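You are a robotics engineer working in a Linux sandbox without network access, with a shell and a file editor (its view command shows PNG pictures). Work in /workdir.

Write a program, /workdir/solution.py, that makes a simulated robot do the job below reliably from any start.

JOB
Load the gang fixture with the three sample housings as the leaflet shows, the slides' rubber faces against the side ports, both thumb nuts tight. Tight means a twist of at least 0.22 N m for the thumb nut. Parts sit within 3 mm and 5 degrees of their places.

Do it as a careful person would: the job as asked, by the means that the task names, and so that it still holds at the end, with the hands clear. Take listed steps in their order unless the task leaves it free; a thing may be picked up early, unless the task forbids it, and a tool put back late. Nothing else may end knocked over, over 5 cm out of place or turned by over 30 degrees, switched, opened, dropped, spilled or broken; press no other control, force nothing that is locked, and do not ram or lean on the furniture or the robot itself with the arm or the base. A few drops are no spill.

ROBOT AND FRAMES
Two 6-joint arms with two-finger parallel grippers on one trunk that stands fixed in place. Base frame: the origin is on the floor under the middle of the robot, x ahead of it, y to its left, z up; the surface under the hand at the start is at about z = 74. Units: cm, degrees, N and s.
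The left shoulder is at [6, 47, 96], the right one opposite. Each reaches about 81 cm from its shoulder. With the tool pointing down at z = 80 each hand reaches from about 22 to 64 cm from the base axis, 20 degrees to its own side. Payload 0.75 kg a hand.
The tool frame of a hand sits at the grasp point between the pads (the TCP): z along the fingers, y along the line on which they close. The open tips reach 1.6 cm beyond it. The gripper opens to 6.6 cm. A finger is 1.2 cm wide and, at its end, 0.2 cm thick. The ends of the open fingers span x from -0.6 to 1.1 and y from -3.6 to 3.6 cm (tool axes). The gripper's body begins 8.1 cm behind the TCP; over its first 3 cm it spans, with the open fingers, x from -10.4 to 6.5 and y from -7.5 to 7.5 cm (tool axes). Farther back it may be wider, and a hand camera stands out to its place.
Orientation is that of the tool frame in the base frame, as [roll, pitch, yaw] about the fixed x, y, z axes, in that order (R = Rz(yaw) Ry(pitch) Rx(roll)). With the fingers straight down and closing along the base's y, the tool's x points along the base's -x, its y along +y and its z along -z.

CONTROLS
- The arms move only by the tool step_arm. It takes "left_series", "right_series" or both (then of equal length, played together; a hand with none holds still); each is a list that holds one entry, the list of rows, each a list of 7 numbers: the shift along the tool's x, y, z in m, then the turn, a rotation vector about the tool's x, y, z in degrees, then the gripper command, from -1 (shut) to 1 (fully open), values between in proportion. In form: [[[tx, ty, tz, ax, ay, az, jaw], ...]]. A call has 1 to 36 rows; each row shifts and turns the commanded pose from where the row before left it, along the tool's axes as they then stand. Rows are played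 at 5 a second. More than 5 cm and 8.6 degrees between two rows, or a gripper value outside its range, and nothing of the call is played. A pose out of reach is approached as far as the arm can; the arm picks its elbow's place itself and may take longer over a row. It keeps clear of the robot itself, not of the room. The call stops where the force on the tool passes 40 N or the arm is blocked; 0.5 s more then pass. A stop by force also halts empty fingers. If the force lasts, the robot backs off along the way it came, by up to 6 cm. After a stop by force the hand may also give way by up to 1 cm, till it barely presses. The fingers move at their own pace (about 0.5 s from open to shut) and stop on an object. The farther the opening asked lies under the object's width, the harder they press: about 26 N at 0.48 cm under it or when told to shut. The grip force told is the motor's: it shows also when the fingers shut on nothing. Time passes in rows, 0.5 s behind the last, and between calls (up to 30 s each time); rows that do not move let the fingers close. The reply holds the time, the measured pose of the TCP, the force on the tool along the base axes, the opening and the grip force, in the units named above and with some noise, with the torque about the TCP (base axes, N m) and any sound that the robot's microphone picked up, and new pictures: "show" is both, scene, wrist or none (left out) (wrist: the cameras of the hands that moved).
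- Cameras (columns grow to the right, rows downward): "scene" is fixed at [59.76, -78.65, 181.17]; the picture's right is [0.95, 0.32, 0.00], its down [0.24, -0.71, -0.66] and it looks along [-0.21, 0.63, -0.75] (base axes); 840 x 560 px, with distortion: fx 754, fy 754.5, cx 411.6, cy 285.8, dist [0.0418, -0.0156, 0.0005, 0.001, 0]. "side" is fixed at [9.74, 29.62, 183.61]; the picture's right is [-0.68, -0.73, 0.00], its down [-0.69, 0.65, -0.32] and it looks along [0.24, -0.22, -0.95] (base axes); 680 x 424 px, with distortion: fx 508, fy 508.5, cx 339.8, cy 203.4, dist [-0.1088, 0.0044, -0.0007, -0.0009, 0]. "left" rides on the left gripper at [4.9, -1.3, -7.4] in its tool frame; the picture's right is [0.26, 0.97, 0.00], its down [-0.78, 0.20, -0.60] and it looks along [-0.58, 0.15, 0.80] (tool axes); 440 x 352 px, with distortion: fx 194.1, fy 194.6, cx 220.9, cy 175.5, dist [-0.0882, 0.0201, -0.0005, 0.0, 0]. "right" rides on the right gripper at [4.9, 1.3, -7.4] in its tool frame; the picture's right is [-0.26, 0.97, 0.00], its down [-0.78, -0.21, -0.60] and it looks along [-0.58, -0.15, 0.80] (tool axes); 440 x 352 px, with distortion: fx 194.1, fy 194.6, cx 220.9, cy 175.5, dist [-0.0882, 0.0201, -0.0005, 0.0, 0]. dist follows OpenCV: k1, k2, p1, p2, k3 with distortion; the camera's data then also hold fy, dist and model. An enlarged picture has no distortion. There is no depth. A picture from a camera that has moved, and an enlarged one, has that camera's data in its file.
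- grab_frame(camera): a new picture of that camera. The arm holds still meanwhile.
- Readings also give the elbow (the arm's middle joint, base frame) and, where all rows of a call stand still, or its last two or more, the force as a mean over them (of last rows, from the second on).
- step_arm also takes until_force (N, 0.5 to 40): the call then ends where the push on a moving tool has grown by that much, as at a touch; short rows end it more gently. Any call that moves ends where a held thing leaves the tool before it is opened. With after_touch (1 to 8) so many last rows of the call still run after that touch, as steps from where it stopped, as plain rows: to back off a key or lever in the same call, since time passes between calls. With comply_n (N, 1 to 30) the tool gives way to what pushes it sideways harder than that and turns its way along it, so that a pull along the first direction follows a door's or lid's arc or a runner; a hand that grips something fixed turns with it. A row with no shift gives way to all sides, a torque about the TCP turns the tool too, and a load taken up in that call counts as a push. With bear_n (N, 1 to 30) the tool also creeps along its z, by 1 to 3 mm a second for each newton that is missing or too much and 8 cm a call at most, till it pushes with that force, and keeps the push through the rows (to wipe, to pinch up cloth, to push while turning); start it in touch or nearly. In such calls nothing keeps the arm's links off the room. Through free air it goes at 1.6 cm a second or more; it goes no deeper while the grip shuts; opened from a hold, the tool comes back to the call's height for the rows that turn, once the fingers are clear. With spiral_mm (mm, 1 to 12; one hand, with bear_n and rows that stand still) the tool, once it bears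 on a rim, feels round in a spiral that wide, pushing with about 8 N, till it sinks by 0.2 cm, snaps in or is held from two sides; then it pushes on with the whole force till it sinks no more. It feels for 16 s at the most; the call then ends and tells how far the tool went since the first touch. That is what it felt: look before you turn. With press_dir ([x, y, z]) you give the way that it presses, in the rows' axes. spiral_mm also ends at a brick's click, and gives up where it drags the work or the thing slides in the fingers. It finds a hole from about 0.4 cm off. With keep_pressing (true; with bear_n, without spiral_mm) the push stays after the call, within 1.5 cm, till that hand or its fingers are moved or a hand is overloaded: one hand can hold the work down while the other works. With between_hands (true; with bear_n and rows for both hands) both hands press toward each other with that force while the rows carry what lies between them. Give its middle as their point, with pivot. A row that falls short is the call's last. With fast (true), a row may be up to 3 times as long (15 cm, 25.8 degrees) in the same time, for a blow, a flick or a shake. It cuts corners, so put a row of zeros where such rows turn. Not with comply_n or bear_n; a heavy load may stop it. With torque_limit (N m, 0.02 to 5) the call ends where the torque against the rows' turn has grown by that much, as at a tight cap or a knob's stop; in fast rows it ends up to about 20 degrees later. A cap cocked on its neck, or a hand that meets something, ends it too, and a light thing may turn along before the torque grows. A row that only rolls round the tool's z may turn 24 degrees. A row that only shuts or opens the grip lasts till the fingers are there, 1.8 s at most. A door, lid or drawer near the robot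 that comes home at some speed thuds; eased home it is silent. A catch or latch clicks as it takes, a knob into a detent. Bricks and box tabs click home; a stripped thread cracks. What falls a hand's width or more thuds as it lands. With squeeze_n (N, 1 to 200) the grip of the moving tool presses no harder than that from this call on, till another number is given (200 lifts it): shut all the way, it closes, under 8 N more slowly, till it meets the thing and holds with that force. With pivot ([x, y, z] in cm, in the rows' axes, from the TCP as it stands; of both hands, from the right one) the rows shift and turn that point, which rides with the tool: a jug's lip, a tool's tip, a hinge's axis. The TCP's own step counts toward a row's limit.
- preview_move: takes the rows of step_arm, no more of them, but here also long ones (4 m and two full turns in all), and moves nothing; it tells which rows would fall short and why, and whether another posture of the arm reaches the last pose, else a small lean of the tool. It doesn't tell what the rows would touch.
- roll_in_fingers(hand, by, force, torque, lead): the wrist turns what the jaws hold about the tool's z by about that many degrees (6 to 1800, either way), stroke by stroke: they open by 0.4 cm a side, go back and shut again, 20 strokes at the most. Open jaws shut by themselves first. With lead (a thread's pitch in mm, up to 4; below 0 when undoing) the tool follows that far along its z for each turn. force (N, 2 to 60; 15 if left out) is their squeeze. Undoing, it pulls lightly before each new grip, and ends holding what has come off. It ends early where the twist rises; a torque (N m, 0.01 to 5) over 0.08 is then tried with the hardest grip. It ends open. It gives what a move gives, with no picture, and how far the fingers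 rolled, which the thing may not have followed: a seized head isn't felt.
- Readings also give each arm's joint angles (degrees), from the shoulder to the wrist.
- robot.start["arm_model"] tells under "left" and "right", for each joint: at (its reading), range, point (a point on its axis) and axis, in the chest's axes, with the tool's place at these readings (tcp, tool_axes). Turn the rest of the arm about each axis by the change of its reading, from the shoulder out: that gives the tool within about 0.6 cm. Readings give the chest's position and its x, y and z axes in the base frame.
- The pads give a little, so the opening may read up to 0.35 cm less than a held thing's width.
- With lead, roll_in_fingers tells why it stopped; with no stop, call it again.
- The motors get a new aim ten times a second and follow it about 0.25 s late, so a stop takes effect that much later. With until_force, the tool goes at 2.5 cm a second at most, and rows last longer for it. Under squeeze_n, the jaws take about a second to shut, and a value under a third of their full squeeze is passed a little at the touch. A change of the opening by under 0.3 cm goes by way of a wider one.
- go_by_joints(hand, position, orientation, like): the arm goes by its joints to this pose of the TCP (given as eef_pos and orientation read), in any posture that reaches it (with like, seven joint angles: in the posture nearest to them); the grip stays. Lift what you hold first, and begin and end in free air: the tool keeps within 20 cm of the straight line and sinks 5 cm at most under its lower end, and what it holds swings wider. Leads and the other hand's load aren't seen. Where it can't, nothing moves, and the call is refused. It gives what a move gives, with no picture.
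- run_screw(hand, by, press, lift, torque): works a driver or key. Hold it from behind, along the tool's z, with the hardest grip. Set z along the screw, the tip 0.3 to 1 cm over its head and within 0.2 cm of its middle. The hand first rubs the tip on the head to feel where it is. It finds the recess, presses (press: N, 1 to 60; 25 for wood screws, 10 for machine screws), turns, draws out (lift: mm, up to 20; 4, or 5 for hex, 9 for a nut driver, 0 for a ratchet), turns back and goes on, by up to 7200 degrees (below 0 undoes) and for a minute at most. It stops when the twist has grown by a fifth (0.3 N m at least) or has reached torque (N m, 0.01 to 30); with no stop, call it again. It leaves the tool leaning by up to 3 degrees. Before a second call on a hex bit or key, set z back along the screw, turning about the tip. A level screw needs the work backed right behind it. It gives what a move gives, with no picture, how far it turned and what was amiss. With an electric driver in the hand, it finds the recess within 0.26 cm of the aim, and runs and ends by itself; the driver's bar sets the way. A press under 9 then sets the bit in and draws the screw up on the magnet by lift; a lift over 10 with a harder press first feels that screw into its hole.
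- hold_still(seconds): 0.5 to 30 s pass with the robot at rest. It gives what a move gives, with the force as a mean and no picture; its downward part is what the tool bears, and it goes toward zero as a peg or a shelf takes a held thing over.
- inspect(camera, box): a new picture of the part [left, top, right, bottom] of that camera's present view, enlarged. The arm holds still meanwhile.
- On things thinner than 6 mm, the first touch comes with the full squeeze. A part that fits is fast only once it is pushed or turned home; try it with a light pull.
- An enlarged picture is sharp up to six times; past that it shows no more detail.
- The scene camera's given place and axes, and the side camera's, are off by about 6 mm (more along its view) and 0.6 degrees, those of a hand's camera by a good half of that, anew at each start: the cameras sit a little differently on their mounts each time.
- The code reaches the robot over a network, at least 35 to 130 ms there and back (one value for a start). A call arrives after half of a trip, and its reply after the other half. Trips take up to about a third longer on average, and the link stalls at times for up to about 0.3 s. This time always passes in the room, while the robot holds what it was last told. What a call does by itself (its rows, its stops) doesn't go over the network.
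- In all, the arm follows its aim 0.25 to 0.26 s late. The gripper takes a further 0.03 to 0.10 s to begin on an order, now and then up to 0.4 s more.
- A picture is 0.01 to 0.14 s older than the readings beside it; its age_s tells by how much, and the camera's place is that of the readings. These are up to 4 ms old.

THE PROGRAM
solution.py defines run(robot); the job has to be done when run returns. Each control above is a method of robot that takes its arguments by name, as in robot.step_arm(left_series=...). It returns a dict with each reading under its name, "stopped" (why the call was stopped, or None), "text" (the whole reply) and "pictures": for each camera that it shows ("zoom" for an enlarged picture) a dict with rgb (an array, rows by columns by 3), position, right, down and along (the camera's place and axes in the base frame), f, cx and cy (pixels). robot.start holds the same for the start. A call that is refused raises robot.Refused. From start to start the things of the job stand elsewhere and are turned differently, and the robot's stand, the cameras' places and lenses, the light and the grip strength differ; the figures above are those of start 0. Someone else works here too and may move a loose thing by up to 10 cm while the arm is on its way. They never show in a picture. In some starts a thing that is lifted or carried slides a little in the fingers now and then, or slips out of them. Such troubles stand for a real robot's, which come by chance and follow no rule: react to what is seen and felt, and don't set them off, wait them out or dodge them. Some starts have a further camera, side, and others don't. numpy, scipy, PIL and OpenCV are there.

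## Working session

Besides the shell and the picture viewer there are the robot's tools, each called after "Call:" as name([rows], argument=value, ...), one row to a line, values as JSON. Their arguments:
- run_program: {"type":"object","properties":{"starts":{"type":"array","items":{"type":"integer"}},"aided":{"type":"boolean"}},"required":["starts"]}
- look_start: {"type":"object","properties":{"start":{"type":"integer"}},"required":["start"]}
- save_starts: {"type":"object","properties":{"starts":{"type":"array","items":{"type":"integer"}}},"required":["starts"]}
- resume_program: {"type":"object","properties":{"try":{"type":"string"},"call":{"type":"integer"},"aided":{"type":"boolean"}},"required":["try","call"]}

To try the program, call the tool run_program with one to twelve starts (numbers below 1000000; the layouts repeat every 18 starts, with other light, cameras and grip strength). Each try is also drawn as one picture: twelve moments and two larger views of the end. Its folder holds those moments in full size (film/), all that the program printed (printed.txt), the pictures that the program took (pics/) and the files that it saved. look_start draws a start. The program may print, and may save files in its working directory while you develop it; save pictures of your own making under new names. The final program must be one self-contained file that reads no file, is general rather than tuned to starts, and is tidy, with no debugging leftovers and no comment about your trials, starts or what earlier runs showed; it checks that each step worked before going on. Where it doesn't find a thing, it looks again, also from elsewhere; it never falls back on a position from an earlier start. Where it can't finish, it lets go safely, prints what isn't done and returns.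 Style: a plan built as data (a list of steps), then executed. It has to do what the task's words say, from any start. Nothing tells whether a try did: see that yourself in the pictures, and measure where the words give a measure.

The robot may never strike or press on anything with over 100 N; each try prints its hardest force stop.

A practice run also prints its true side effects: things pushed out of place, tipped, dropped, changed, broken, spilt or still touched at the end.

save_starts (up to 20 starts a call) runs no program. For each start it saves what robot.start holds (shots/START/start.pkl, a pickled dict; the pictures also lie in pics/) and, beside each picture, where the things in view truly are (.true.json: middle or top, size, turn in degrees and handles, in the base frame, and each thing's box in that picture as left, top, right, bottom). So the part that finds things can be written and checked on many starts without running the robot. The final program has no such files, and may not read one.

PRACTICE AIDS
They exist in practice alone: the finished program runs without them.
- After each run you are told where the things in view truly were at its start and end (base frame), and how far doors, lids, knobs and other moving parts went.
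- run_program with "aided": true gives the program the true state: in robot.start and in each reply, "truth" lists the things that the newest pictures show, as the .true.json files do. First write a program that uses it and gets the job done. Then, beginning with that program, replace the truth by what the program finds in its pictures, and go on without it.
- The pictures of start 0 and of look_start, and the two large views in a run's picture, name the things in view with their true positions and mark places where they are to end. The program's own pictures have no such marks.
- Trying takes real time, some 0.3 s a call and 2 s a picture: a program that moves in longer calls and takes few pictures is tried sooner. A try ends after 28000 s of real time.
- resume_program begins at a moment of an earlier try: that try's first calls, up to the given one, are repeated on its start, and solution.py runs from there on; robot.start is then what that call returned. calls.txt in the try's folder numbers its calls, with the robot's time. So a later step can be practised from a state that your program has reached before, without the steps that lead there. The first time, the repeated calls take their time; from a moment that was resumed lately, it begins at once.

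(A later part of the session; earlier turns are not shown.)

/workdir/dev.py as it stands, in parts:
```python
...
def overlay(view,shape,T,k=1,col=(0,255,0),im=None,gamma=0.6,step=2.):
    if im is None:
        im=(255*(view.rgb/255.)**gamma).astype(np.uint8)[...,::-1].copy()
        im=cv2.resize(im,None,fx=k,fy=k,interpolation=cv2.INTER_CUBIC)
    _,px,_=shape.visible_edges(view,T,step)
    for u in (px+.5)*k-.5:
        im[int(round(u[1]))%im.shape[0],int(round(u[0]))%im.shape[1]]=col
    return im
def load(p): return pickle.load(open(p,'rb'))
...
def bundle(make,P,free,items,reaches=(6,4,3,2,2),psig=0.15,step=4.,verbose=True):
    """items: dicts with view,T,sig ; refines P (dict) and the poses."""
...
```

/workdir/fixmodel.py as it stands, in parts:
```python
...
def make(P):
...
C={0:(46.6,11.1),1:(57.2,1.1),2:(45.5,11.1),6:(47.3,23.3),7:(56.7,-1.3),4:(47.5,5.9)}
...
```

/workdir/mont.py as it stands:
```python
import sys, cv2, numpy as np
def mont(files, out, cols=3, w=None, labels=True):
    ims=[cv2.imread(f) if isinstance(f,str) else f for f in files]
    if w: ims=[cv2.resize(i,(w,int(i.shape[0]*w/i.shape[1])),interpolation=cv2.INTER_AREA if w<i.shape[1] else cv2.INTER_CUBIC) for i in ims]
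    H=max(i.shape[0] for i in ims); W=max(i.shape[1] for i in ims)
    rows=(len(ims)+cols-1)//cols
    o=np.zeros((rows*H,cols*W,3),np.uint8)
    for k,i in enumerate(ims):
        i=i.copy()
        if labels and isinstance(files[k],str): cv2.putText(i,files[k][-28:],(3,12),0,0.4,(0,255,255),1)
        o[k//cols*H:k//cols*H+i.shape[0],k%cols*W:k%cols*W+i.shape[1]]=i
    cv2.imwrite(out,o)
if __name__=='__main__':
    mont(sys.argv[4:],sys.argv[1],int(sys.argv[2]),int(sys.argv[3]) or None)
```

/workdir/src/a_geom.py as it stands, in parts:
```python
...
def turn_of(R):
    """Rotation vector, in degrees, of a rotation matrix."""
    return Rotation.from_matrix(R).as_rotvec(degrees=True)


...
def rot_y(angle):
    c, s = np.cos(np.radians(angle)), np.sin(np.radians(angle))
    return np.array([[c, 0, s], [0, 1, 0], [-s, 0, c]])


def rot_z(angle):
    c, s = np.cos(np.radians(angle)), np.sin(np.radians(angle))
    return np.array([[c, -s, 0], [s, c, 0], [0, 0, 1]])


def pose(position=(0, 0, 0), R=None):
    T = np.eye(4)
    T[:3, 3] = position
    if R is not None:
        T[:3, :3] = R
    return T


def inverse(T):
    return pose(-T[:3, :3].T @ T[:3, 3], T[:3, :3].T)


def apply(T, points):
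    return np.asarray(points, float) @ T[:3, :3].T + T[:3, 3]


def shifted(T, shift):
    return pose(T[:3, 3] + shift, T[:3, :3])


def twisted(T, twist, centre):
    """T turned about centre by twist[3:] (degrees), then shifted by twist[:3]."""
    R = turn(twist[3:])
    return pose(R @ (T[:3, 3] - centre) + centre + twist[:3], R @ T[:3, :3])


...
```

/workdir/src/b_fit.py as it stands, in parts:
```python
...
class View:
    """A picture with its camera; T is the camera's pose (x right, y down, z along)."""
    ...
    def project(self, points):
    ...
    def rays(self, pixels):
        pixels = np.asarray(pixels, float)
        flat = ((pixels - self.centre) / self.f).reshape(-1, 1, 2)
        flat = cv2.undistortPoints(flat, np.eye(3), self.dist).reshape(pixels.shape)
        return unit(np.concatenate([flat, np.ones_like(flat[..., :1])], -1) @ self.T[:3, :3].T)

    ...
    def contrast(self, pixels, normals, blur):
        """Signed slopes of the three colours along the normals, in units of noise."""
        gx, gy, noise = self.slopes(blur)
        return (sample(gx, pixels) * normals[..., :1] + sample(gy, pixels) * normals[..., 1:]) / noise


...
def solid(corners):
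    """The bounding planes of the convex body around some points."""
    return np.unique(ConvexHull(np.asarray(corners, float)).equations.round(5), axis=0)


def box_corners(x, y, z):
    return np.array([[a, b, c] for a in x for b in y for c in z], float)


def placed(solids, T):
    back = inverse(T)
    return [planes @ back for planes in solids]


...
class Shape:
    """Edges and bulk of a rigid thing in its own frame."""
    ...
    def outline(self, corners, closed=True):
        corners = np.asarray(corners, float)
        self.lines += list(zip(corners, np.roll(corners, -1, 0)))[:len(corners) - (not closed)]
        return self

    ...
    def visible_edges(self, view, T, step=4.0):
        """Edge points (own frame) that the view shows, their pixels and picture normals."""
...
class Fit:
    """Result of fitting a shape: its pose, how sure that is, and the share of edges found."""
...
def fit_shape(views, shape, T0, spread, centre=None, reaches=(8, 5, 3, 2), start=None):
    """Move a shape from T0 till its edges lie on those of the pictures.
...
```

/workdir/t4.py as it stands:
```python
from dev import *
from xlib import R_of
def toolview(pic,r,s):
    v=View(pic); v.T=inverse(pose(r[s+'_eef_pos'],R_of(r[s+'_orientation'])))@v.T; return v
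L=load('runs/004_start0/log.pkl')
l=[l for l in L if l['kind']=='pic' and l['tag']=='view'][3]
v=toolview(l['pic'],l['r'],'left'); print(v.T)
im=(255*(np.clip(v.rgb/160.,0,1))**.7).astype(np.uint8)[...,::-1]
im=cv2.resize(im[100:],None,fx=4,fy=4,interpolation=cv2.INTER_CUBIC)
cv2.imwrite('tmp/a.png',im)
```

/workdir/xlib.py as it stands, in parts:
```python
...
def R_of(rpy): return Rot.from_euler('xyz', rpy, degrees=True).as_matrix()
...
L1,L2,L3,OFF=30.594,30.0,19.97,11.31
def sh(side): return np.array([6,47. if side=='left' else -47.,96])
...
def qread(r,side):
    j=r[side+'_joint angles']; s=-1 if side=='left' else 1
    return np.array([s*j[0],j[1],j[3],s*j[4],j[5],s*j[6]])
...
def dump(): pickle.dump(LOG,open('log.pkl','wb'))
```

View /workdir/tmp/a.png

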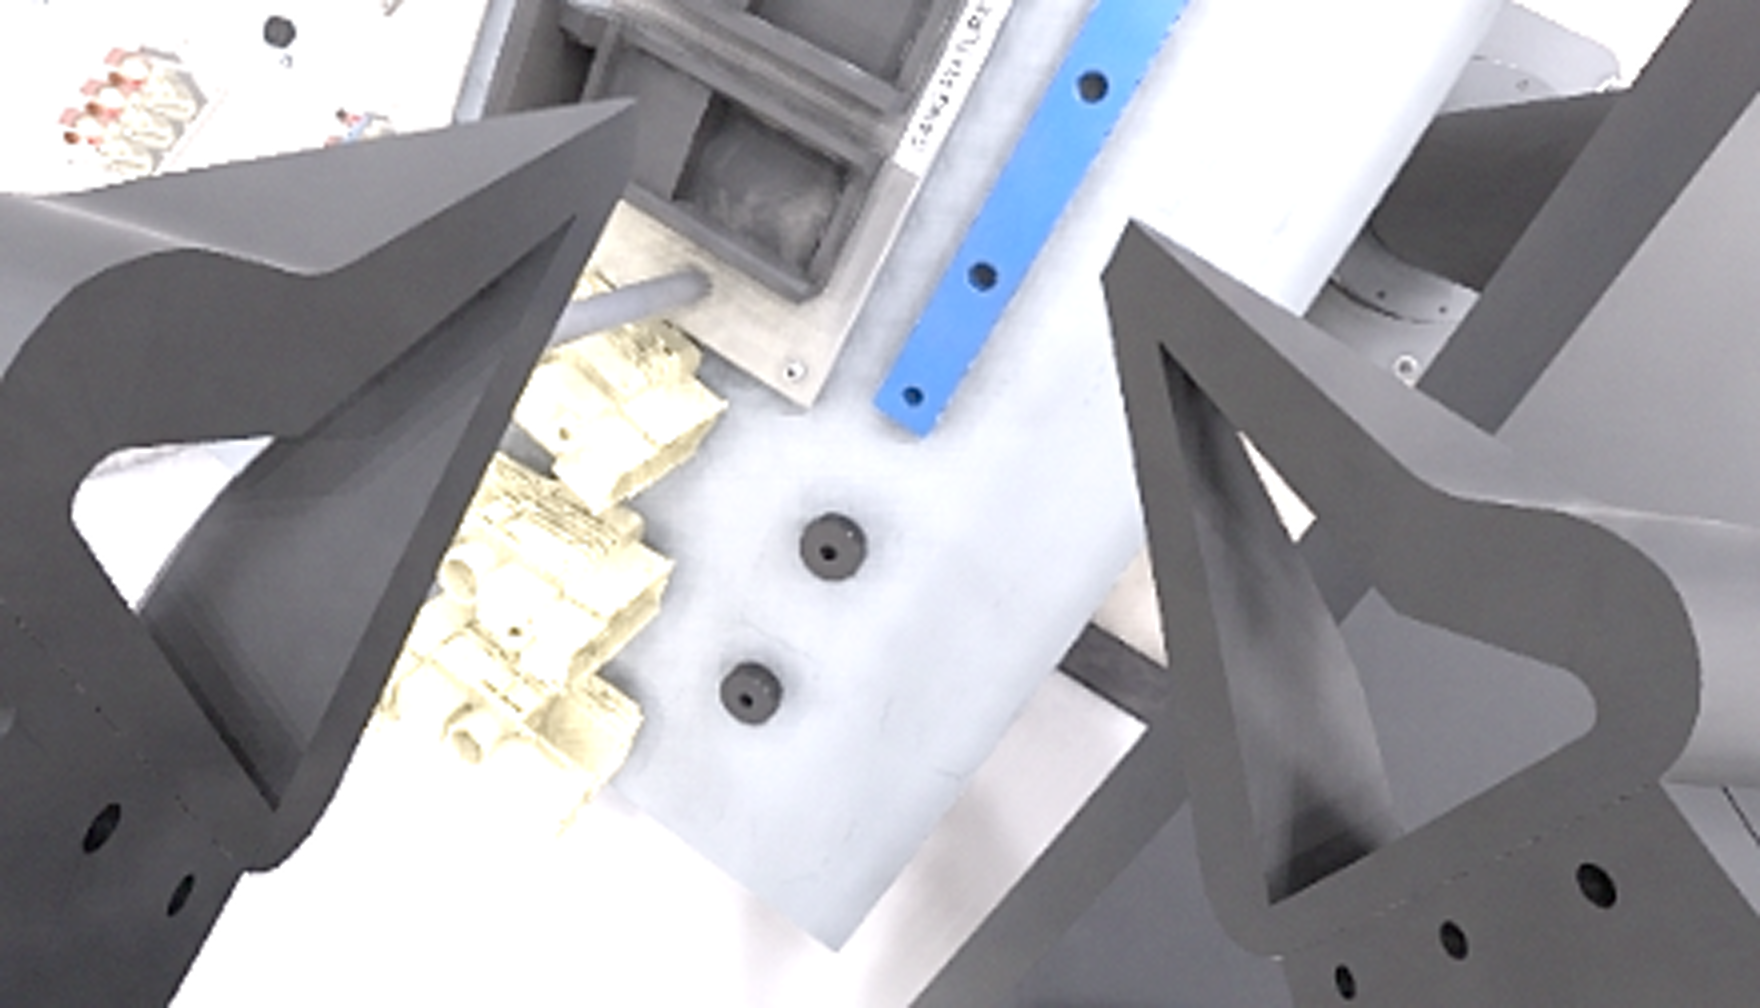

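```bash
cd /workdir; cat >> t4.py <<'E'
def ony(px,y):
    r=v.rays((np.array(px)+.5)/4-.5+[0,100]); return v.eye+r*(y-v.eye[1])/r[1]
Lp=[(637,97),(632,185),(310,835),(330,272),(190,250),(60,305),(0,390),(578,213),(285,436),(110,452),(72,505),(278,808)]
Rp=[(1132,218),(1102,278),(1205,890),(1445,492),(1560,520),(1660,580),(1700,680),(1160,343),(1385,600),(1570,672),(1597,715),(1270,903)]
for a,b in zip(Lp,Rp): print(ony(a,-3.3),ony(b,3.3))
def tri(a,b):
    ra=v.rays((np.array(a)+.5)/4-.5+[0,100]); rb=v.rays((np.array(b)+.5)/4-.5+[0,100])*[1,-1,1]; ea=v.eye; eb=v.eye*[1,-1,1]
    t=np.linalg.lstsq(np.c_[ra,-rb],eb-ea,rcond=None)[0]; return ea+t[0]*ra,eb+t[1]*rb
print(tri((1132,218),(637,97)),tri((1160,343),(578,213)),tri((1270,903),(278,808)),tri((1445,492),(330,272)))
# outer silhouette planes
def plane(a,b,m):
    ra,rb=[v.rays((np.array(p)+.5)/4-.5+[0,100])*[1,m,1] for p in (a,b)]; n=np.cross(ra,rb); return n,n@(v.eye*[1,m,1])
n1,d1=plane((637,97),(60,193),-1); n2,d2=plane((1132,218),(1495,435),1)
for z in (1.4,0,-2,-3,-4): print(np.linalg.solve(np.array([n1,n2,[0,0,1]]),[d1,d2,z]))
E
python3 t4.py
```

```text
[[ 0.25 -0.78 -0.58  4.86]
 [ 0.97  0.2   0.15 -1.21]
 [-0.   -0.6   0.8  -7.36]
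 [ 0.    0.    0.    1.  ]]
[ 0.44 -3.3   2.05] [0.69 3.3  1.47]
[-0.94 -3.3   2.2 ] [-0.3   3.3   1.45]
[-1.18 -3.3  -5.76] [-1.74  3.3  -5.4 ]
[ 2.19 -3.3  -4.36] [ 2.07  3.3  -4.25]
[ 2.83 -3.3  -5.11] [ 2.55  3.3  -4.84]
[ 2.97 -3.3  -5.62] [ 2.75  3.3  -5.36]
[ 2.85 -3.3  -5.88] [ 2.58  3.3  -5.78]
[ 0.08 -3.3  -0.28] [ 0.22  3.3  -0.57]
[ 1.62 -3.3  -4.93] [ 1.24  3.3  -4.51]
[ 2.37 -3.3  -5.69] [ 2.07  3.3  -5.47]
[ 2.31 -3.3  -5.88] [ 2.06  3.3  -5.7 ]
[-0.51 -3.3  -5.83] [-0.97  3.3  -5.7 ]
(array([0.89, 3.08, 1.03]), array([0.92, 3.08, 1.04])) (array([ 0.37,  3.16, -0.79]), array([ 0.41,  3.16, -0.76])) (array([-1.43,  3.66, -5.57]), array([-1.43,  3.66, -5.57])) (array([ 1.96,  3.47, -4.13]), array([ 1.98,  3.47, -4.12]))
[0.75 3.15 1.4 ]
[1.09 3.59 0.  ]
[ 1.58  4.23 -2.  ]
[ 1.82  4.55 -3.  ]
[ 2.07  4.87 -4.  ]
```

```bash
cd /workdir; cat > finger.py <<'E'
from dev import *
from xlib import R_of
def toolview(pic,r,s):
    v=View(pic); v.T=inverse(pose(r[s+'_eef_pos'],R_of(r[s+'_orientation'])))@v.T; return v
F0=dict(xa=.6,xb=-.5,za=1.6,xn=2.1,xc=-1.45,xh=.2,zh=-.5,xh1=1.35,xh2=-.75,yo=1.5,xo=2.0,ya=.05,yb=0.)
def makef(P):
    g=type('P',(),P); s=Shape(); s.hulls.append(np.array([[0,0,0.]]))
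    for k in(-1,1):
        y=k*3.3; yb=k*(3.3+g.yb)
        s.outline([[g.xn,yb,-4.1],[g.xa,y,g.za],[g.xb,y,g.za],[g.xc,yb,-5.0]],False)
        s.outline([[g.xh1,yb,-4.4],[g.xh,y,g.zh],[g.xh2,yb,-5.4]],False)
        s.outline([[g.xa,k*(3.3+g.ya),g.za],[g.xo,k*(3.3+g.yo),-3.6]],False)
    return s
if __name__=='__main__':
    S=makef(F0); items=[]
    for s in range(18):
        st=load(f'shots/{s}/start.pkl')
        for side in('left','right'):
            v=toolview(st['pictures'][side],st,side)
            f=fit_shape([v],S,pose(),[.25,.25,.25,.4,.4,.4],centre=v.eye,reaches=(16,12,8,5,3,2))
            print(s,side[0],f.T[:3,3],round(f.share,2),end='; ')
            if f.share>.4: items.append(dict(view=v,T=f.T,T0=pose(),tw=np.r_[f.T[:3,3],turn_of(f.T[:3,:3])],sig=[.25,.25,.25,.35,.35,.35],s=s))
    P=bundle(makef,F0,list(F0),items,reaches=(6,4,3,3,2,2,2),psig=.5,step=3.)
    tw=np.array([it['tw'] for it in items]); print(tw.mean(0),tw.std(0))
    S=makef(P); mont([overlay(it['view'],S,it['T'],2) for it in items[:4]],'tmp/a.png',2)
E
python3 finger.py
```

```text
0 l [ 0.01 -0.11 -0.  ] 0.81; 0 r [-0.02 -0.14  0.1 ] 0.73; 1 l [ 0.33 -0.09 -0.16] 0.32; 1 r [ 0.21 -0.02  0.34] 0.49; 2 l [ 0.27 -0.    0.22] 0.76; 2 r [ 0.35 -0.26 -0.18] 0.79; 3 l [ 0.41 -0.09  0.03] 0.76; 3 r [ 0.43  0.28 -0.  ] 0.85; 4 l [ 0.4  -0.04  0.26] 0.52; 4 r [-0.11 -0.03  0.22] 0.73; 5 l [ 0.4  -0.12 -0.02] 0.78; 5 r [ 0.36  0.11 -0.  ] 0.81; 6 l [-0.17 -0.12 -0.26] 0.34; 6 r [ 0.19  0.05 -0.34] 0.81; 7 l [ 0.14 -0.1  -0.34] 0.75; 7 r [0.23 0.02 0.65] 0.53; 8 l [-0.01  0.07  0.35] 0.73; 8 r [-0.16  0.16 -0.05] 0.33; 9 l [ 0.06 -0.14  0.16] 0.85; 9 r [-0.04 -0.13 -0.24] 0.88; 10 l [ 0.22 -0.14 -0.27] 0.71; 10 r [-0.26  0.02 -0.23] 0.34; 11 l [ 0.19 -0.13 -0.51] 0.84; 11 r [ 0.52 -0.03 -0.19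] 0.86; 12 l [ 0.09 -0.1   0.41] 0.43; 12 r [ 0.13  0.05 -0.58] 0.85; 13 l [ 0.06 -0.3  -0.38] 0.83; 13 r [ 0.18  0.07 -0.11] 0.86; 14 l [ 0.01  0.06 -0.12] 0.85; 14 r [ 0.27 -0.17  0.47] 0.82; 15 l [-0.02 -0.15 -0.15] 0.78; 15 r [ 0.6   0.01 -0.72] 0.82; 16 l [ 0.06 -0.07  0.32] 0.72; 16 r [ 0.19  0.02 -0.03] 0.88; 17 l [ 0.28 -0.06 -0.28] 0.78; 17 r [ 0.12 -0.1  -0.19] 0.82; 6 0.8092672968090157
4 0.8278116373404912
3 0.8322445868758314
3 0.83191155578543
2 0.8320464685461487
2 0.8306178983559862
2 0.8305329057916098
xa=0.816(?0.02), xb=-0.189(?0.02), za=1.622(?0.04), xn=1.989(?0.03), xc=-2.179(?0.04), xh=0.393(?0.02), zh=-0.334(?0.05), xh1=1.144(?0.03), xh2=-1.292(?0.04), yo=2.149(?0.06), xo=1.949(?0.03), ya=0.112, yb=0.455
[-0.03 -0.06  0.02  0.07  0.01  0.01] [0.18 0.12 0.34 0.48 0.19 0.24]
```

View /workdir/tmp/a.png

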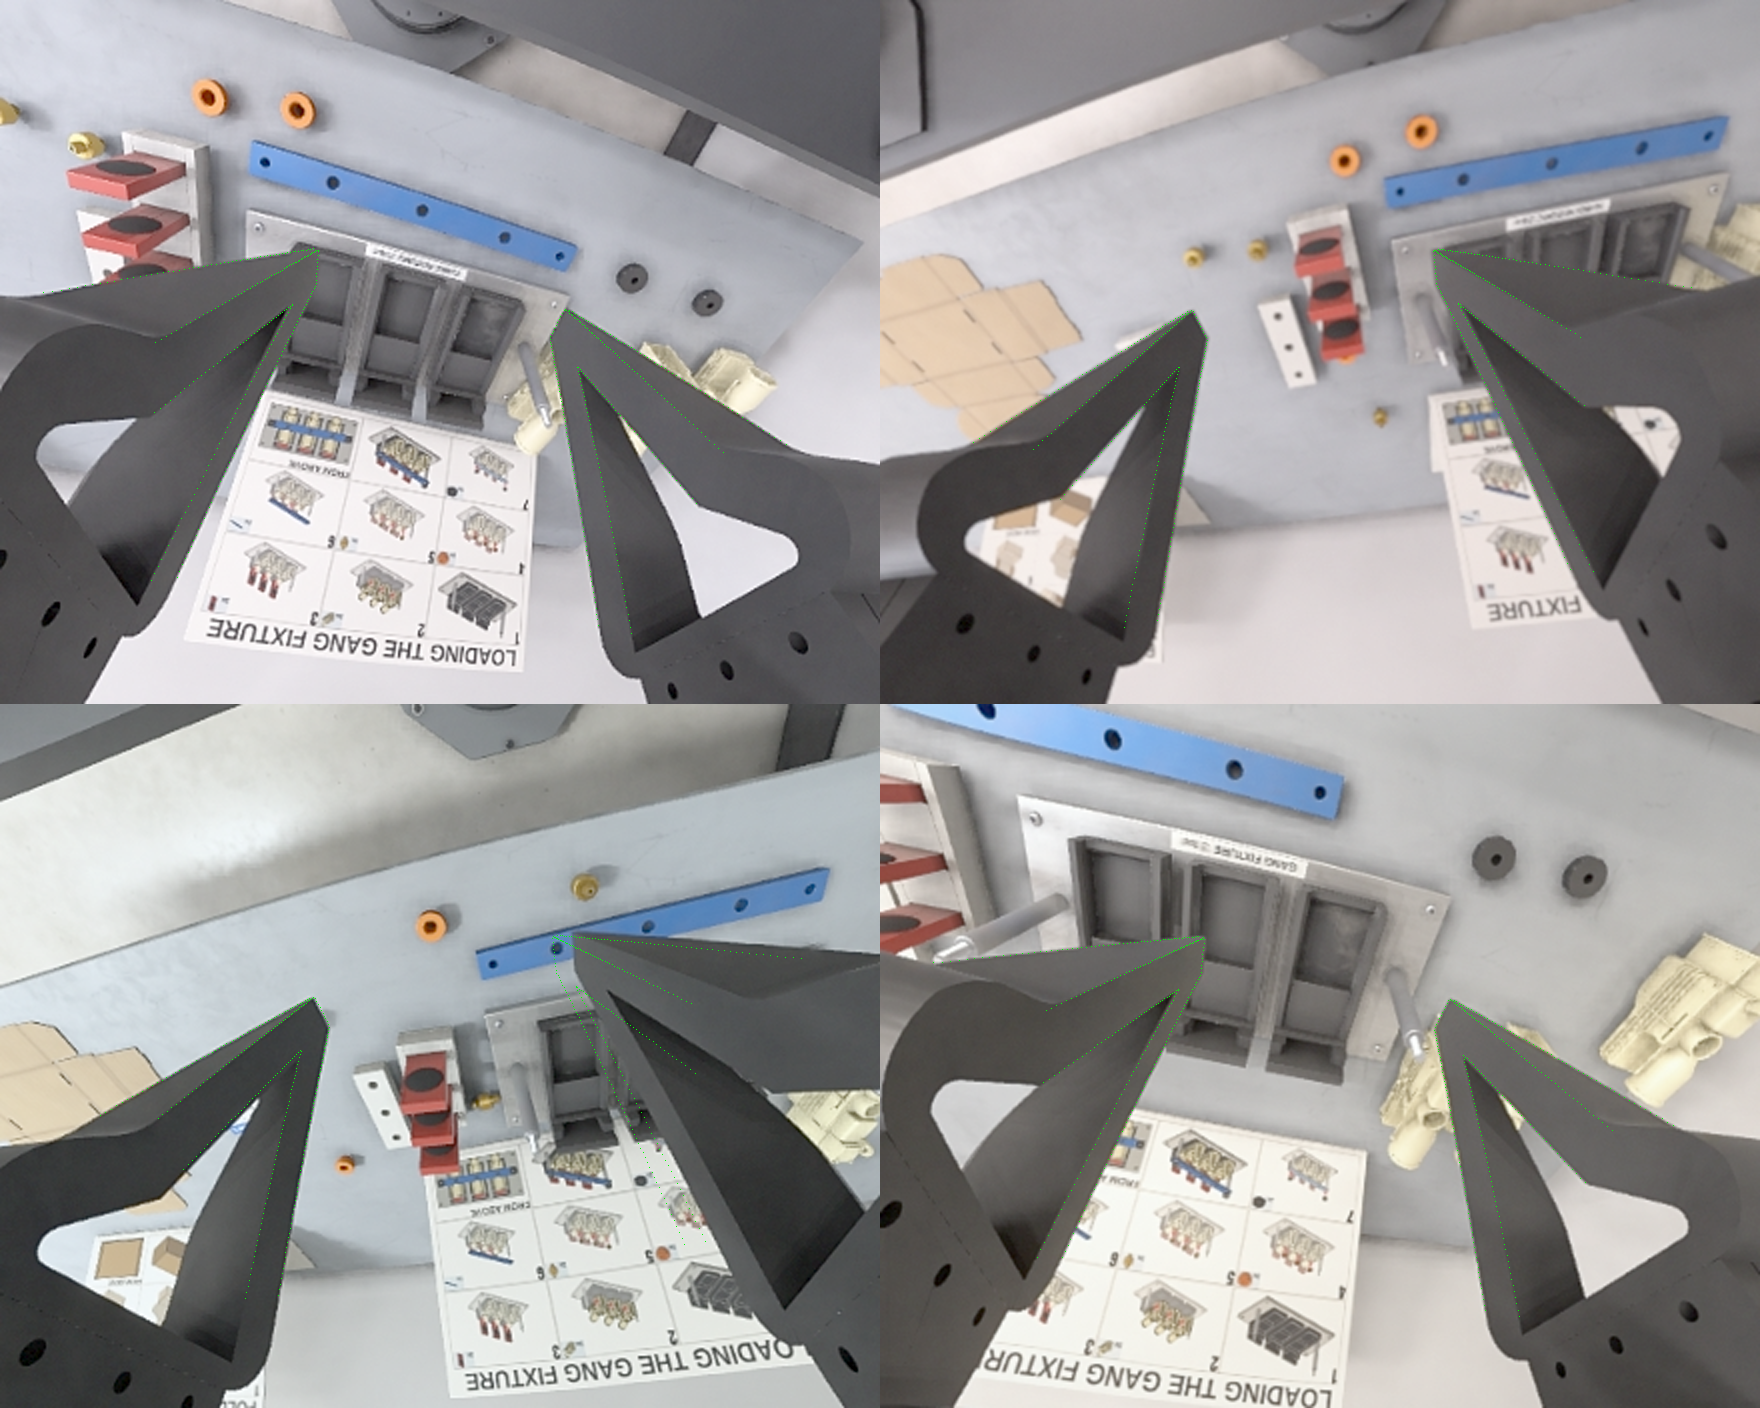

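```bash
cd /workdir; cat >> src/b_fit.py <<'E'


def search_shape(view, shape, T0, spread, centre=None, tries=1500, keep=3):
    """Fit a shape whose pose is only roughly known: the best of many tried poses are refined."""
    centre = T0[:3, 3] if centre is None else centre
    spread = np.asarray(spread, float)
    root = np.diag(spread) if spread.ndim == 1 else np.linalg.cholesky(spread)
    points, pixels, normals = shape.visible_edges(view, T0)
    if len(points) < 8:
        return Fit(T0, root @ root.T, 0.0, 0)
    pick = slice(None, None, max(1, len(points) // 160))
    arms, pixels, normals = apply(T0, points[pick]) - centre, pixels[pick], normals[pick]
    random = np.random.default_rng(0)

    def score(twists, blur):
        R = Rotation.from_rotvec(twists[:, 3:], degrees=True).as_matrix()
        moved = view.project(arms @ R.transpose(0, 2, 1) + centre + twists[:, None, :3])
        size = np.abs(view.contrast(moved, normals, blur)).mean(-1)
        return (size / (size + 8)).mean(1)

    draws = random.normal(size=(tries, 6)) * 1.2
    for blur, width in ((3.0, 0.3), (1.5, 0.12), (1.5, 0.0)):
        merit = score(draws @ root.T, blur) - 0.002 * (draws ** 2).sum(1)
        draws = draws[np.argsort(-merit)[:tries // 30]]
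        if width:
            draws = np.repeat(draws, 12, 0) + random.normal(size=(12 * len(draws), 6)) * width
    starts = []
    for twist in draws @ root.T:
        T = twisted(T0, twist, centre)
        seen = view.project(apply(T, points[pick]))
        if len(starts) < keep and all(np.abs(seen - other).mean() > 2.5 for _, other in starts):
            starts.append((T, seen))
    return max((fit_shape([view], shape, T0, spread, centre, (6, 4, 3, 2), T) for T, _ in starts),
               key=lambda fit: fit.share)
E
cat > t5.py <<'E'
from finger import *
import fixmodel
from xlib import qread,fk
FP=dict(xa=0.816,xb=-0.189,za=1.622,xn=1.989,xc=-2.179,xh=0.393,zh=-0.334,xh1=1.144,xh2=-1.292,yo=2.149,xo=1.949,ya=0.112,yb=0.455)
XP=dict(fixmodel.P0); XP.update(wo=3.606,wi=2.719,hw=2.547,ch=.284,cw=.274,xf=-7.136,hf=1.623,xfi=-6.267,fw=.315,fc=.367,xs=.676,hh=2.135,hl=.6,xri=5.678,xm=5.95,xg0=5.99,hr=3.385,rc=.545,gi=2.255,hg=4.75,gc=.359,gw=.275,xb0=7.272,xb1=8.09,hb=6.529,bc=.489,bw=.308,sx=-1.031,sh=10.975,st=13.279,sr=.8,tr=.396,lx0=-8.789,lx1=-7.464,ly=5.528,kr=.43)
def fingers_solid(w):
    out=[]
    for k in(-1,1):
        h=w/2
        out.append(solid([[x,k*(h+y),z] for x,y,z in((1.0,-.1,1.8),(-.35,-.1,1.8),(1.0,.3,1.8),(-.35,.3,1.8),(2.2,.2,-4),(-2.4,.3,-5.2),(2.2,2.5,-3.6),(-2.4,2.5,-5.2),(2.2,.3,-6.5),(-2.4,.3,-7.2))]))
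        out.append(solid(box_corners((-2,3),(k*(h+.35),k*(h+3.5)),(-7.2,-4.1))))
    return out
if __name__=='__main__':
  SF=makef(FP); SX=fixmodel.make(XP); out=[]
  for s in (0,1,6,7):
    L=load(f'runs/004_start{s}/log.pkl'); st=L[0]['st']; F=pose([*fixmodel.C[s],74])
    for side in('left','right'):
        P=[l for l in L if l['kind']=='pic' and l['side']==side and l['tag'] in('view','back')]
        vs=[toolview(l['pic'],l['r'],side) for l in P]
        t=time.time(); f=search_shape(vs[0],SF,pose(),[.2,.15,.35,.35,.35,.35],centre=vs[0].eye); t=time.time()-t
        f=fit_shape(vs[:8],SF,pose(),[.2,.15,.35,.35,.35,.35],centre=vs[0].eye,start=f.T,reaches=(3,2,2))
        M=inverse(f.T)@vs[0].T
        print(s,side,'mount',M[:3,3],turn_of(f.T[:3,:3]),round(f.share,2),round(t,2),len(P))
        for l in P:
            Tr=pose(l['r'][side+'_eef_pos'],R_of(l['r'][side+'_orientation']))
            v=View(l['pic']); v.T=Tr@M; v.blockers=placed(fingers_solid(6.6),Tr)
            c=Tr[:3,3]-Tr[:3,2]*8
            f=search_shape(v,SX,F,[.6,.6,.6,2.5,2.5,2.5],centre=c,tries=3000)
            Tt=F@inverse(f.T)@Tr
            out.append(dict(s=s,side=side,tag=l['tag'],q=qread(l['r'],side),Tr=Tr,Tt=Tt,share=f.share,count=f.count,cov=f.covariance,c=c,v=v,T=f.T,F=F))
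  pickle.dump(out,open('tmp/poses.pkl','wb'))
  for o in out:
    if o['s']==0: print(o['side'][0],o['tag'],np.round(o['q']).astype(int),o['Tt'][:3,3]-o['Tr'][:3,3],turn_of(o['Tr'][:3,:3].T@o['Tt'][:3,:3]),round(o['share'],2),o['count'])
  print(np.round([o['share'] for o in out],2))
E
time python3 t5.py
```

```text
bash:  1924 Killed                     python3 t5.py

real	3m18.150s
user	2m26.492s
sys	0m27.059s
```

```bash
cd /workdir; sed -i 's/            out.append(dict(s=s,side=side/            v._slopes={}; out.append(dict(s=s,side=side/' t5.py; export OMP_NUM_THREADS=1 OPENBLAS_NUM_THREADS=1; time python3 -m cProfile -o tmp/prof t5.py; python3 -c "
import pstats;pstats.Stats('tmp/prof').sort_stats('tottime').print_stats(8)" | tail -14
```

```text
0 left mount [ 5.16 -1.21 -7.4 ] [-0.42  0.26 -0.41] 0.61 0.54 22
0 right mount [ 5.21  1.51 -7.66] [ 0.67  0.06 -0.61] 0.57 0.46 22
1 left mount [ 4.96 -0.76 -7.24] [-0.21  0.26  0.25] 0.79 0.44 22
1 right mount [ 4.65  1.03 -7.24] [0.53 0.26 0.1 ] 0.7 0.45 22
6 left mount [ 4.35 -1.18 -7.01] [-0.42  0.18 -0.3 ] 0.59 0.64 22
6 right mount [ 4.85  1.38 -7.14] [ 0.72 -0.3  -0.56] 0.49 0.36 22
7 left mount [ 5.   -1.17 -7.14] [-0.79 -0.03 -0.33] 0.61 0.44 22
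7 right mount [ 4.75  1.12 -7.66] [ 0.25  0.44 -0.23] 0.52 0.39 22
l view [ -44   31   66   11   70 -149] [-0.35  0.08 -0.13] [-1.18 -0.06 -2.5 ] 0.72 1020
l view [ -38   32   60   -1   84 -146] [-0.3   0.07 -0.12] [-1.53 -0.17 -2.37] 0.74 801
l view [ -43   25   70    4   77 -148] [-0.41  0.17 -0.06] [-1.02  0.18 -2.42] 0.75 781
l view [ -58   -3  113   20   44 -164] [-0.24  0.28  0.09] [-1.37 -0.05 -2.7 ] 0.66 669
l view [-28 -23 137 -50  31 -83] [-0.18  0.45 -0.07] [-0.99  0.72 -2.78] 0.69 680
l view [-51  18  76   1  73 -93] [-0.4   0.29  0.06] [-0.5   0.71 -2.29] 0.73 885
l view [-40  14  89   0  53 -75] [-0.46  0.21 -0.11] [-0.32  0.51 -2.51] 0.7 815
l view [-42  -8 112  -3  60 -66] [-0.26 -0.8   0.22] [-1.45  0.65 -3.45] 0.56 573
l view [-49  24  72   2  66 -74] [-0.43  0.17 -0.02] [-0.36  0.51 -2.58] 0.75 965
l view [ -48   28   71    2   75 -104] [-0.47  0.08 -0.04] [-0.7   0.35 -2.44] 0.78 1110
l view [-31 -28 139  -5  24  41] [-0.32  0.23 -0.25] [-0.14 -0.23 -2.77] 0.73 649
l back [-30 -29 140  -5  24  42] [-0.36  0.2  -0.33] [-0.22 -0.18 -2.85] 0.74 655
l back [-31 -28 139  -5  24  40] [-0.3   0.23 -0.23] [-0.17 -0.2  -2.8 ] 0.74 658
l view [-32   6  91  -3  74 -24] [-0.33  0.28 -0.11] [ 0.24  0.56 -2.46] 0.7 816
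l view [-53 -16 129  19  32   0] [-0.3   0.31 -0.22] [ 0.02 -0.23 -2.77] 0.71 781
l view [-42  32  54   4  78  75] [-0.34  0.39 -0.13] [-0.1  -1.14 -2.65] 0.7 686
l view [-40  36  57   0  86  69] [-0.33  0.28 -0.14] [ 0.26 -0.96 -2.27] 0.7 886
l view [-35  21  78  -8  71  60] [-0.42  0.33 -0.15] [ 0.11 -0.9  -2.51] 0.69 802
l view [-17 -14 121 -24  49 113] [-0.43  0.24 -0.17] [-0.51 -0.54 -2.53] 0.71 702
l view [-33   3 104  -9  58  55] [-0.35  0.26 -0.09] [-0.02 -0.51 -2.55] 0.68 895
l view [-43   1 104  -1  68  61] [-0.35  0.31 -0.08] [-0.02 -0.65 -2.27] 0.66 697
l view [-45  21  73   2  73 135] [-0.27  0.41 -0.12] [-1.28 -0.87 -2.52] 0.74 909
r view [  56    3  108  -28   28 -164] [-0.2   0.03 -0.17] [ 0.54 -0.05 -1.53] 0.68 742
r view [  59   46   37   -3   62 -164] [-0.55  0.03 -0.07] [ 0.03  0.13 -1.62] 0.69 748
r view [  52   22   83    4   46 -144] [-0.47 -0.02 -0.29] [ 0.36  0.05 -1.53] 0.72 792
r view [ 46  29  71  14  59 -91] [-0.49 -0.01 -0.13] [ 0.08  0.28 -1.6 ] 0.67 661
r view [  48   20   91   -3   42 -120] [-0.47  0.04 -0.12] [ 0.09  0.24 -1.72] 0.68 669
r view [ 54   8  96  -7  39 -63] [-0.39  0.09 -0.11] [ 0.09  0.38 -1.49] 0.64 637
r view [60  8 96 -9 46 18] [-0.18  0.02 -0.16] [ 0.17  0.5  -1.63] 0.71 707
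r view [57 12 95  4 45 30] [-0.25  0.   -0.25] [ 0.16  0.55 -1.69] 0.69 717
r view [ 46  30  62   7  74 -20] [-0.4   0.09 -0.09] [ 0.37  0.71 -1.53] 0.7 723
r view [ 60  30  75 -24  53  23] [-0.45  0.07 -0.12] [ 0.64  0.32 -1.57] 0.65 715
r view [42 30 61 11 66 -8] [-0.51  0.08 -0.14] [ 0.38  0.5  -1.68] 0.67 618
r back [42 30 61 12 66 -8] [-0.41 -0.   -0.16] [ 0.5   0.61 -1.54] 0.67 621
r back [42 31 60 11 66 -8] [-0.53  0.05 -0.12] [ 0.5   0.54 -1.64] 0.69 627
r view [ 61   7 106 -22  37 -32] [-0.23  0.1  -0.27] [ 0.2   0.14 -1.74] 0.63 657
r view [46 18 87 25 41 15] [-0.39  0.05 -0.24] [ 0.28  0.56 -1.57] 0.67 824
r view [57 25 69 10 67 77] [-0.24 -0.02 -0.  ] [ 0.82  0.57 -1.47] 0.66 612
r view [62 34 58 -8 61 69] [-0.28  0.09 -0.02] [ 0.52  0.37 -1.48] 0.65 812
r view [46 34 66 21 47 77] [-0.52  0.1  -0.15] [ 0.7   0.04 -1.68] 0.66 805
r view [ 65  36  50 -10  77  81] [-0.23 -0.03  0.04] [ 0.69  0.48 -1.5 ] 0.65 769
r view [ 63  21  96 -38  17  96] [-0.41  0.01 -0.16] [ 0.38  0.17 -1.73] 0.7 842
r view [ 66  17  91 -33  35 129] [-0.29 -0.03 -0.13] [ 0.39  0.21 -1.53] 0.63 643
r view [ 60  46  39 -20  72 162] [-0.37  0.14 -0.06] [ 0.45 -0.45 -1.41] 0.66 801
[0.72 0.74 0.75 0.66 0.69 0.73 0.7  0.56 0.75 0.78 0.73 0.74 0.74 0.7  0.71 0.7  0.7  0.69 0.71 0.68 0.66 0.74 0.68 0.69 0.72 0.67 0.68 0.64 0.71 0.69 0.7  0.65 0.67
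 0.67 0.69 0.63 0.67 0.66 0.65 0.66 0.65 0.7  0.63 0.66 0.6  0.6  0.67 0.6  0.59 0.59 0.68 0.62 0.62 0.65 0.55 0.54 0.54 0.64 0.58 0.61 0.61 0.61 0.57 0.58 0.55 0.56
 0.76 0.73 0.66 0.78 0.72 0.75 0.69 0.78 0.76 0.81 0.72 0.72 0.72 0.72 0.69 0.68 0.76 0.71 0.73 0.7  0.77 0.73 0.48 0.54 0.58 0.7  0.55 0.49 0.6  0.68 0.7  0.63 0.66
 0.54 0.51 0.72 0.57 0.54 0.68 0.66 0.69 0.55 0.53 0.67 0.48 0.71 0.59 0.6  0.39 0.48 0.69 0.56 0.58 0.58 0.55 0.55 0.58 0.55 0.51 0.59 0.57 0.68 0.67 0.65 0.59 0.65
 0.67 0.68 0.66 0.69 0.71 0.71 0.68 0.69 0.77 0.75 0.71 0.69 0.72 0.72 0.8  0.69 0.77 0.72 0.71 0.77 0.74 0.72 0.72 0.71 0.67 0.68 0.68 0.68 0.71 0.65 0.71 0.64 0.72
 0.69 0.7  0.71 0.71 0.68 0.71 0.69 0.68 0.68 0.69 0.73]
   Ordered by: internal time
   List reduced from 2551 to 8 due to restriction <8>

   ncalls  tottime  percall  cumtime  percall filename:lineno(function)
    30840   31.706    0.001   33.646    0.001 <string>:23(project)
   572188   28.602    0.000   28.602    0.000 {method 'reduce' of 'numpy.ufunc' objects}
     2976   19.363    0.007   37.146    0.012 <string>:87(hidden)
     8928   13.611    0.002   13.611    0.002 {remap}
     1488   12.357    0.008   49.193    0.033 <string>:146(edges)
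      552   12.332    0.022   71.420    0.129 <string>:274(score)
     4464    9.533    0.002   35.264    0.008 <string>:60(contrast)


real	3m12.428s
user	2m55.553s
sys	0m10.700s
```

```bash
cd /workdir; cat > t6.py <<'E'
from dev import *
from xlib import sh,L1,L2,L3,OFF
O=load('tmp/poses.pkl')
def chain(side,q):
    A=rot_z(q[0]); U=A@rot_y(q[1]+OFF); F=A@rot_y(q[1]+q[2]); W=F@rot_z(q[3]); H=W@rot_y(q[4]); R=H@rot_z(q[5])
    s=sh(side); e=s+L1*U[:,2]; w=e+L2*F[:,2]; p=w+L3*R[:,2]
    return pose(p,R),np.array([s,s,e,w,w,w]),np.array([UP,A[:,1],A[:,1],F[:,2],W[:,1],R[:,2]]),(s,e,w,p)
def grav(side,q):
    T,pts,ax,(s,e,w,p)=chain(side,q)
    ms=[((s+e)/2,.6,1),(e,.3,1),((e+w)/2,.5,2),(w,.3,2),(apply(T,[-1,0,-12]),.8,5)]
    return np.array([sum(np.cross(c-pts[j],[0,0,-9.81*m])@ax[j] for c,m,k in ms if k>=j)/100 for j in range(6)])
for o in O: o['g']=grav(o['side'],o['q']); o['W']=np.linalg.cholesky(np.linalg.inv(o['cov']+np.diag([.02]*3+[.04]*3)**2))
def delta(A,B,c): # twist about c taking B to A
    D=A@inverse(B); return np.r_[apply(D,c)-c,turn_of(D[:3,:3])]
for s in (0,1,6,7):
  os_=[o for o in O if o['s']==s and o['share']>.5 and not(s==0 and o['share']<.58)]
  def res(x,raw=False):
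    out=[]
    for o in os_:
        y=x[3:21] if o['side']=='left' else x[21:39]
        T0=chain(o['side'],o['q'])[0]; T1=chain(o['side'],o['q']+y[:6]+y[6:12]*o['g'])[0]
        Tm=o['Tr']@inverse(T0)@T1@twisted(pose(),y[12:],np.array([4.9,0,-7.4]))
        Fp=o['Tr']@inverse(Tm)@shifted(o['F'],x[:3])
        d=delta(o['T'],Fp,o['c']); out.append(np.r_[d,o['T'][:3,3]-Fp[:3,3]] if raw else o['W'].T@d)
    if raw: return np.array(out)
    return np.r_[np.ravel(out),x/np.r_[1,1,.1,[2]*6+[1]*6+[.2]*3+[.4]*3,[2]*6+[1]*6+[.2]*3+[.4]*3]]
  r=least_squares(res,np.zeros(39),loss='soft_l1',f_scale=1.5,max_nfev=12); x=r.x; R=res(x,True)
  print(s,'F',os_[0]['F'][:3,3]+x[:3])
  for k,side in((3,'left'),(21,'right')):
    m=[o['side']==side for o in os_]
    print(' ',side[0],'off',x[k:k+6],'comp',x[k+6:k+12],'mount',x[k+12:k+18]); print('      res',np.median(np.abs(R[m]),0)*1.48)
print(np.array([o['g'] for o in O]).mean(0),np.array([o['g'] for o in O]).std(0))
E
time python3 t6.py
```

```text
0 F [46.86 10.94 74.28]
  l off [ 0.06 -0.11 -0.68 -0.54  0.3  -2.19] comp [-0.   -0.01  0.18  0.22 -0.49 -0.72] mount [ 0.09 -0.07 -0.09 -0.43 -0.16 -0.02]
      res [0.17 0.14 0.05 0.19 0.22 0.08 0.05 0.03 0.06]
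  r off [ 0.16 -0.1  -0.36 -0.27  0.59 -1.27] comp [ 0.   -0.    0.1  -0.02 -0.78 -0.02] mount [-0.04  0.03 -0.13  0.31  0.23 -0.06]
      res [0.14 0.08 0.06 0.13 0.2  0.09 0.03 0.04 0.05]
1 F [56.86  0.89 74.11]
  l off [-0.36  0.78  0.91  1.09  0.86  0.58] comp [ 0.   -0.03 -0.34  0.18  0.29 -0.6 ] mount [ 0.1  -0.11 -0.14 -0.31 -0.13  0.06]
      res [0.08 0.09 0.09 0.24 0.32 0.18 0.05 0.04 0.1 ]
  r off [-0.2  -0.49  0.35  0.47 -0.5  -0.78] comp [ 0.    0.    0.12  0.38 -0.2  -0.82] mount [-0.04  0.08 -0.08  0.68  0.1  -0.06]
      res [0.08 0.07 0.05 0.14 0.16 0.09 0.05 0.06 0.04]
6 F [46.08 21.51 73.34]
  l off [ 0.8  -0.23  0.12 -0.72  2.18  0.69] comp [ 0.    0.03  0.24 -0.19  0.3  -0.02] mount [ 0.08  0.07  0.22 -0.33  0.43  0.66]
      res [0.42 0.65 0.17 0.99 0.56 0.58 0.14 0.18 0.13]
  r off [ 1.41  0.07 -0.06 -2.45 -1.38 -0.83] comp [ 0.    0.05 -0.06 -0.14 -0.25  0.04] mount [ 0.28 -0.13  0.07  0.69 -0.8  -0.79]
      res [0.61 0.5  0.55 0.81 1.   0.7  0.45 0.19 0.24]
7 F [56.58 -0.09 73.73]
  l off [ 0.01  0.22 -0.01 -1.09  0.78 -0.55] comp [-0.   -0.02  0.06 -0.06  0.27 -0.02] mount [-0.02 -0.21  0.7  -0.39  0.18 -0.52]
      res [0.15 0.19 0.12 0.4  0.48 0.31 0.22 0.14 0.09]
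  r off [-0.3  -0.06  0.17 -2.13  1.01  0.6 ] comp [ 0.   -0.06  0.41  0.02  0.09 -0.01] mount [-0.03  0.03 -0.06  0.33  0.62  0.58]
      res [0.37 0.29 0.18 0.63 0.39 0.44 0.19 0.21 0.18]
[ 0.    7.79  4.14 -0.01  0.27 -0.  ] [0.   1.94 0.15 0.12 0.11 0.03]
real	0m47.836s
user	0m51.810s
sys	0m0.190s
```

```bash
cd /workdir; python3 - <<'E'
s=open('t6.py').read()
s=s.replace("shifted(o['F'],x[:3])","twisted(o['F'],np.r_[x[:3],0,0,x[39]],o['F'][:3,3])").replace("[.2]*3+[.4]*3]]","[.2]*3+[.4]*3,10]]").replace("np.zeros(39)","np.zeros(40)").replace("+x[:3])\n","+x[:3],x[39])\n")
open('t6.py','w').write(s)
E
time python3 t6.py
```

```text
0 F [46.96 10.98 74.05] -0.06305427924230655
  l off [ 0.18 -0.08  0.03 -0.57  0.08 -1.06] comp [ 0.   -0.01  0.04  0.1  -0.19 -0.02] mount [ 0.09 -0.15  0.03 -0.41 -0.15 -1.02]
      res [0.21 0.14 0.07 0.25 0.22 0.14 0.07 0.03 0.07]
  r off [ 0.12  0.01  0.01 -0.28  0.29 -0.64] comp [-0.   -0.    0.01  0.05 -0.01 -0.02] mount [-0.05 -0.01  0.01  0.31  0.21 -0.62]
      res [0.13 0.08 0.07 0.14 0.16 0.09 0.04 0.04 0.05]
1 F [56.83  0.96 74.11] 0.11771003014134379
  l off [-0.33  0.58  1.06  1.12  0.92  0.5 ] comp [ 0.   -0.02 -0.34  0.33  0.15 -0.41] mount [ 0.09 -0.11 -0.15 -0.31 -0.11  0.06]
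      res [0.08 0.08 0.09 0.21 0.32 0.23 0.05 0.05 0.1 ]
  r off [-0.14 -0.43  0.36  0.47 -0.49 -0.83] comp [ 0.    0.    0.1   0.33 -0.2  -0.87] mount [-0.03  0.08 -0.09  0.67  0.11 -0.06]
      res [0.09 0.06 0.05 0.15 0.15 0.1  0.05 0.05 0.04]
6 F [46.07 21.47 73.33] 0.08151067405377932
  l off [ 0.82 -0.22  0.12 -0.73  2.21  0.72] comp [-0.    0.02  0.23 -0.2   0.28 -0.02] mount [ 0.09  0.11  0.28 -0.3   0.41  0.68]
      res [0.38 0.75 0.19 1.02 0.58 0.45 0.12 0.2  0.14]
  r off [ 1.37  0.06 -0.06 -2.38 -1.31 -0.84] comp [-0.    0.04 -0.05 -0.15 -0.23  0.04] mount [ 0.25 -0.16  0.08  0.64 -0.77 -0.79]
      res [0.65 0.54 0.62 0.88 1.01 0.58 0.44 0.18 0.27]
7 F [56.6  -0.07 73.74] 0.09076797641424982
  l off [ 0.07  0.22 -0.03 -1.16  0.8  -0.59] comp [ 0.   -0.02  0.05 -0.06  0.3  -0.02] mount [ 0.02 -0.18  0.71 -0.42  0.11 -0.56]
      res [0.13 0.2  0.12 0.45 0.42 0.34 0.21 0.12 0.08]
  r off [-0.25 -0.09  0.18 -2.17  1.07  0.6 ] comp [-0.   -0.07  0.42  0.01  0.09 -0.01] mount [-0.05  0.01 -0.07  0.34  0.65  0.58]
      res [0.28 0.27 0.13 0.53 0.42 0.38 0.2  0.25 0.23]
[ 0.    7.79  4.14 -0.01  0.27 -0.  ] [0.   1.94 0.15 0.12 0.11 0.03]
real	1m1.107s
user	1m4.290s
sys	0m0.165s
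```

```bash
cd /workdir; python3 - <<'E'
s=open('t6.py').read()
s=s.replace("r=least_squares(res,np.zeros(40),loss='soft_l1',f_scale=1.5,max_nfev=12); x=r.x;","""x=np.zeros(40)
  for outer in range(3):
    r0=res(x); J=np.stack([(res(x+.01*e)-r0)/.01 for e in np.eye(40)],1); w=np.ones(len(r0)); n=6*len(os_)
    for it in range(6):
        dx=np.linalg.lstsq(J*w[:,None],-r0*w,rcond=None)[0]; e=((r0+J@dx)[:n].reshape(-1,6)**2).mean(1); w[:n]=np.repeat((1+e/np.median(e))**-.5*1.4/max(1,np.median(e)**.5),6)
    x=x+dx
  print('chi',np.median(e)**.5);""")
open('t6.py','w').write(s)
E
time python3 t6.py
```

```text
chi 0.9254678311018202
0 F [46.87 10.99 74.23] 0.05654335235853055
  l off [ 0.11 -0.22 -1.01 -0.54  0.28 -2.15] comp [ 0.   -0.    0.29  0.45 -0.47 -0.89] mount [ 0.09 -0.07 -0.03 -0.42 -0.17 -0.06]
      res [0.15 0.14 0.05 0.18 0.2  0.07 0.05 0.03 0.03]
  r off [ 0.17  0.02 -0.44 -0.26  0.53 -1.3 ] comp [ 0.   -0.01  0.1  -0.1  -0.62 -0.11] mount [-0.04  0.04 -0.12  0.32  0.23 -0.06]
      res [0.13 0.09 0.06 0.15 0.2  0.1  0.04 0.04 0.04]
chi 1.0778341100333155
1 F [56.84  0.96 74.1 ] 0.09591517024033606
  l off [-0.32  0.53  1.11  1.09  0.86  0.55] comp [-0.   -0.01 -0.36  0.19  0.3  -0.45] mount [ 0.1  -0.1  -0.17 -0.28 -0.11  0.06]
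      res [0.08 0.09 0.09 0.24 0.35 0.22 0.05 0.05 0.1 ]
  r off [-0.13 -0.43  0.38  0.46 -0.51 -0.82] comp [ 0.    0.    0.1   0.36 -0.15 -1.07] mount [-0.03  0.08 -0.06  0.67  0.1  -0.06]
      res [0.09 0.06 0.05 0.15 0.14 0.09 0.05 0.06 0.04]
chi 3.1201978077398933
6 F [45.98 21.57 74.  ] 0.0005519301355874727
  l off [ 1.02 -0.22  0.92 -0.94  3.2   1.57] comp [ 0.    0.01 -0.13  0.5   0.22 -0.14] mount [ 0.07 -0.07 -0.02 -0.53  0.31  0.09]
      res [0.24 0.62 0.11 0.73 0.42 0.36 0.08 0.17 0.08]
  r off [ 2.5  -1.1   2.09 -4.59 -2.21  0.2 ] comp [-0.    0.06 -0.22 -0.9  -0.12 -0.41] mount [ 0.25 -0.1   0.13  0.35 -0.58  0.04]
      res [0.41 0.45 0.28 0.97 1.01 0.35 0.13 0.13 0.19]
chi 0.9830342783035975
7 F [56.44  0.56 74.13] 0.05367038745928917
  l off [ 0.28  1.15 -0.19 -1.41  1.47 -1.01] comp [-0.   -0.06 -0.08 -0.53 -0.29 -0.4 ] mount [ 0.05 -0.05 -0.12 -0.51 -0.05 -0.02]
      res [0.1  0.39 0.12 0.28 0.16 0.2  0.06 0.06 0.09]
  r off [ 0.82  0.78  0.   -3.24  2.62  2.67] comp [-0.   -0.01 -0.14  0.12 -0.45  0.94] mount [ 0.07  0.12 -0.35  0.36  0.2   0.07]
      res [0.07 0.04 0.04 0.1  0.19 0.09 0.06 0.04 0.03]
[ 0.    7.79  4.14 -0.01  0.27 -0.  ] [0.   1.94 0.15 0.12 0.11 0.03]
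real	0m18.878s
user	0m19.771s
sys	0m0.228s
```

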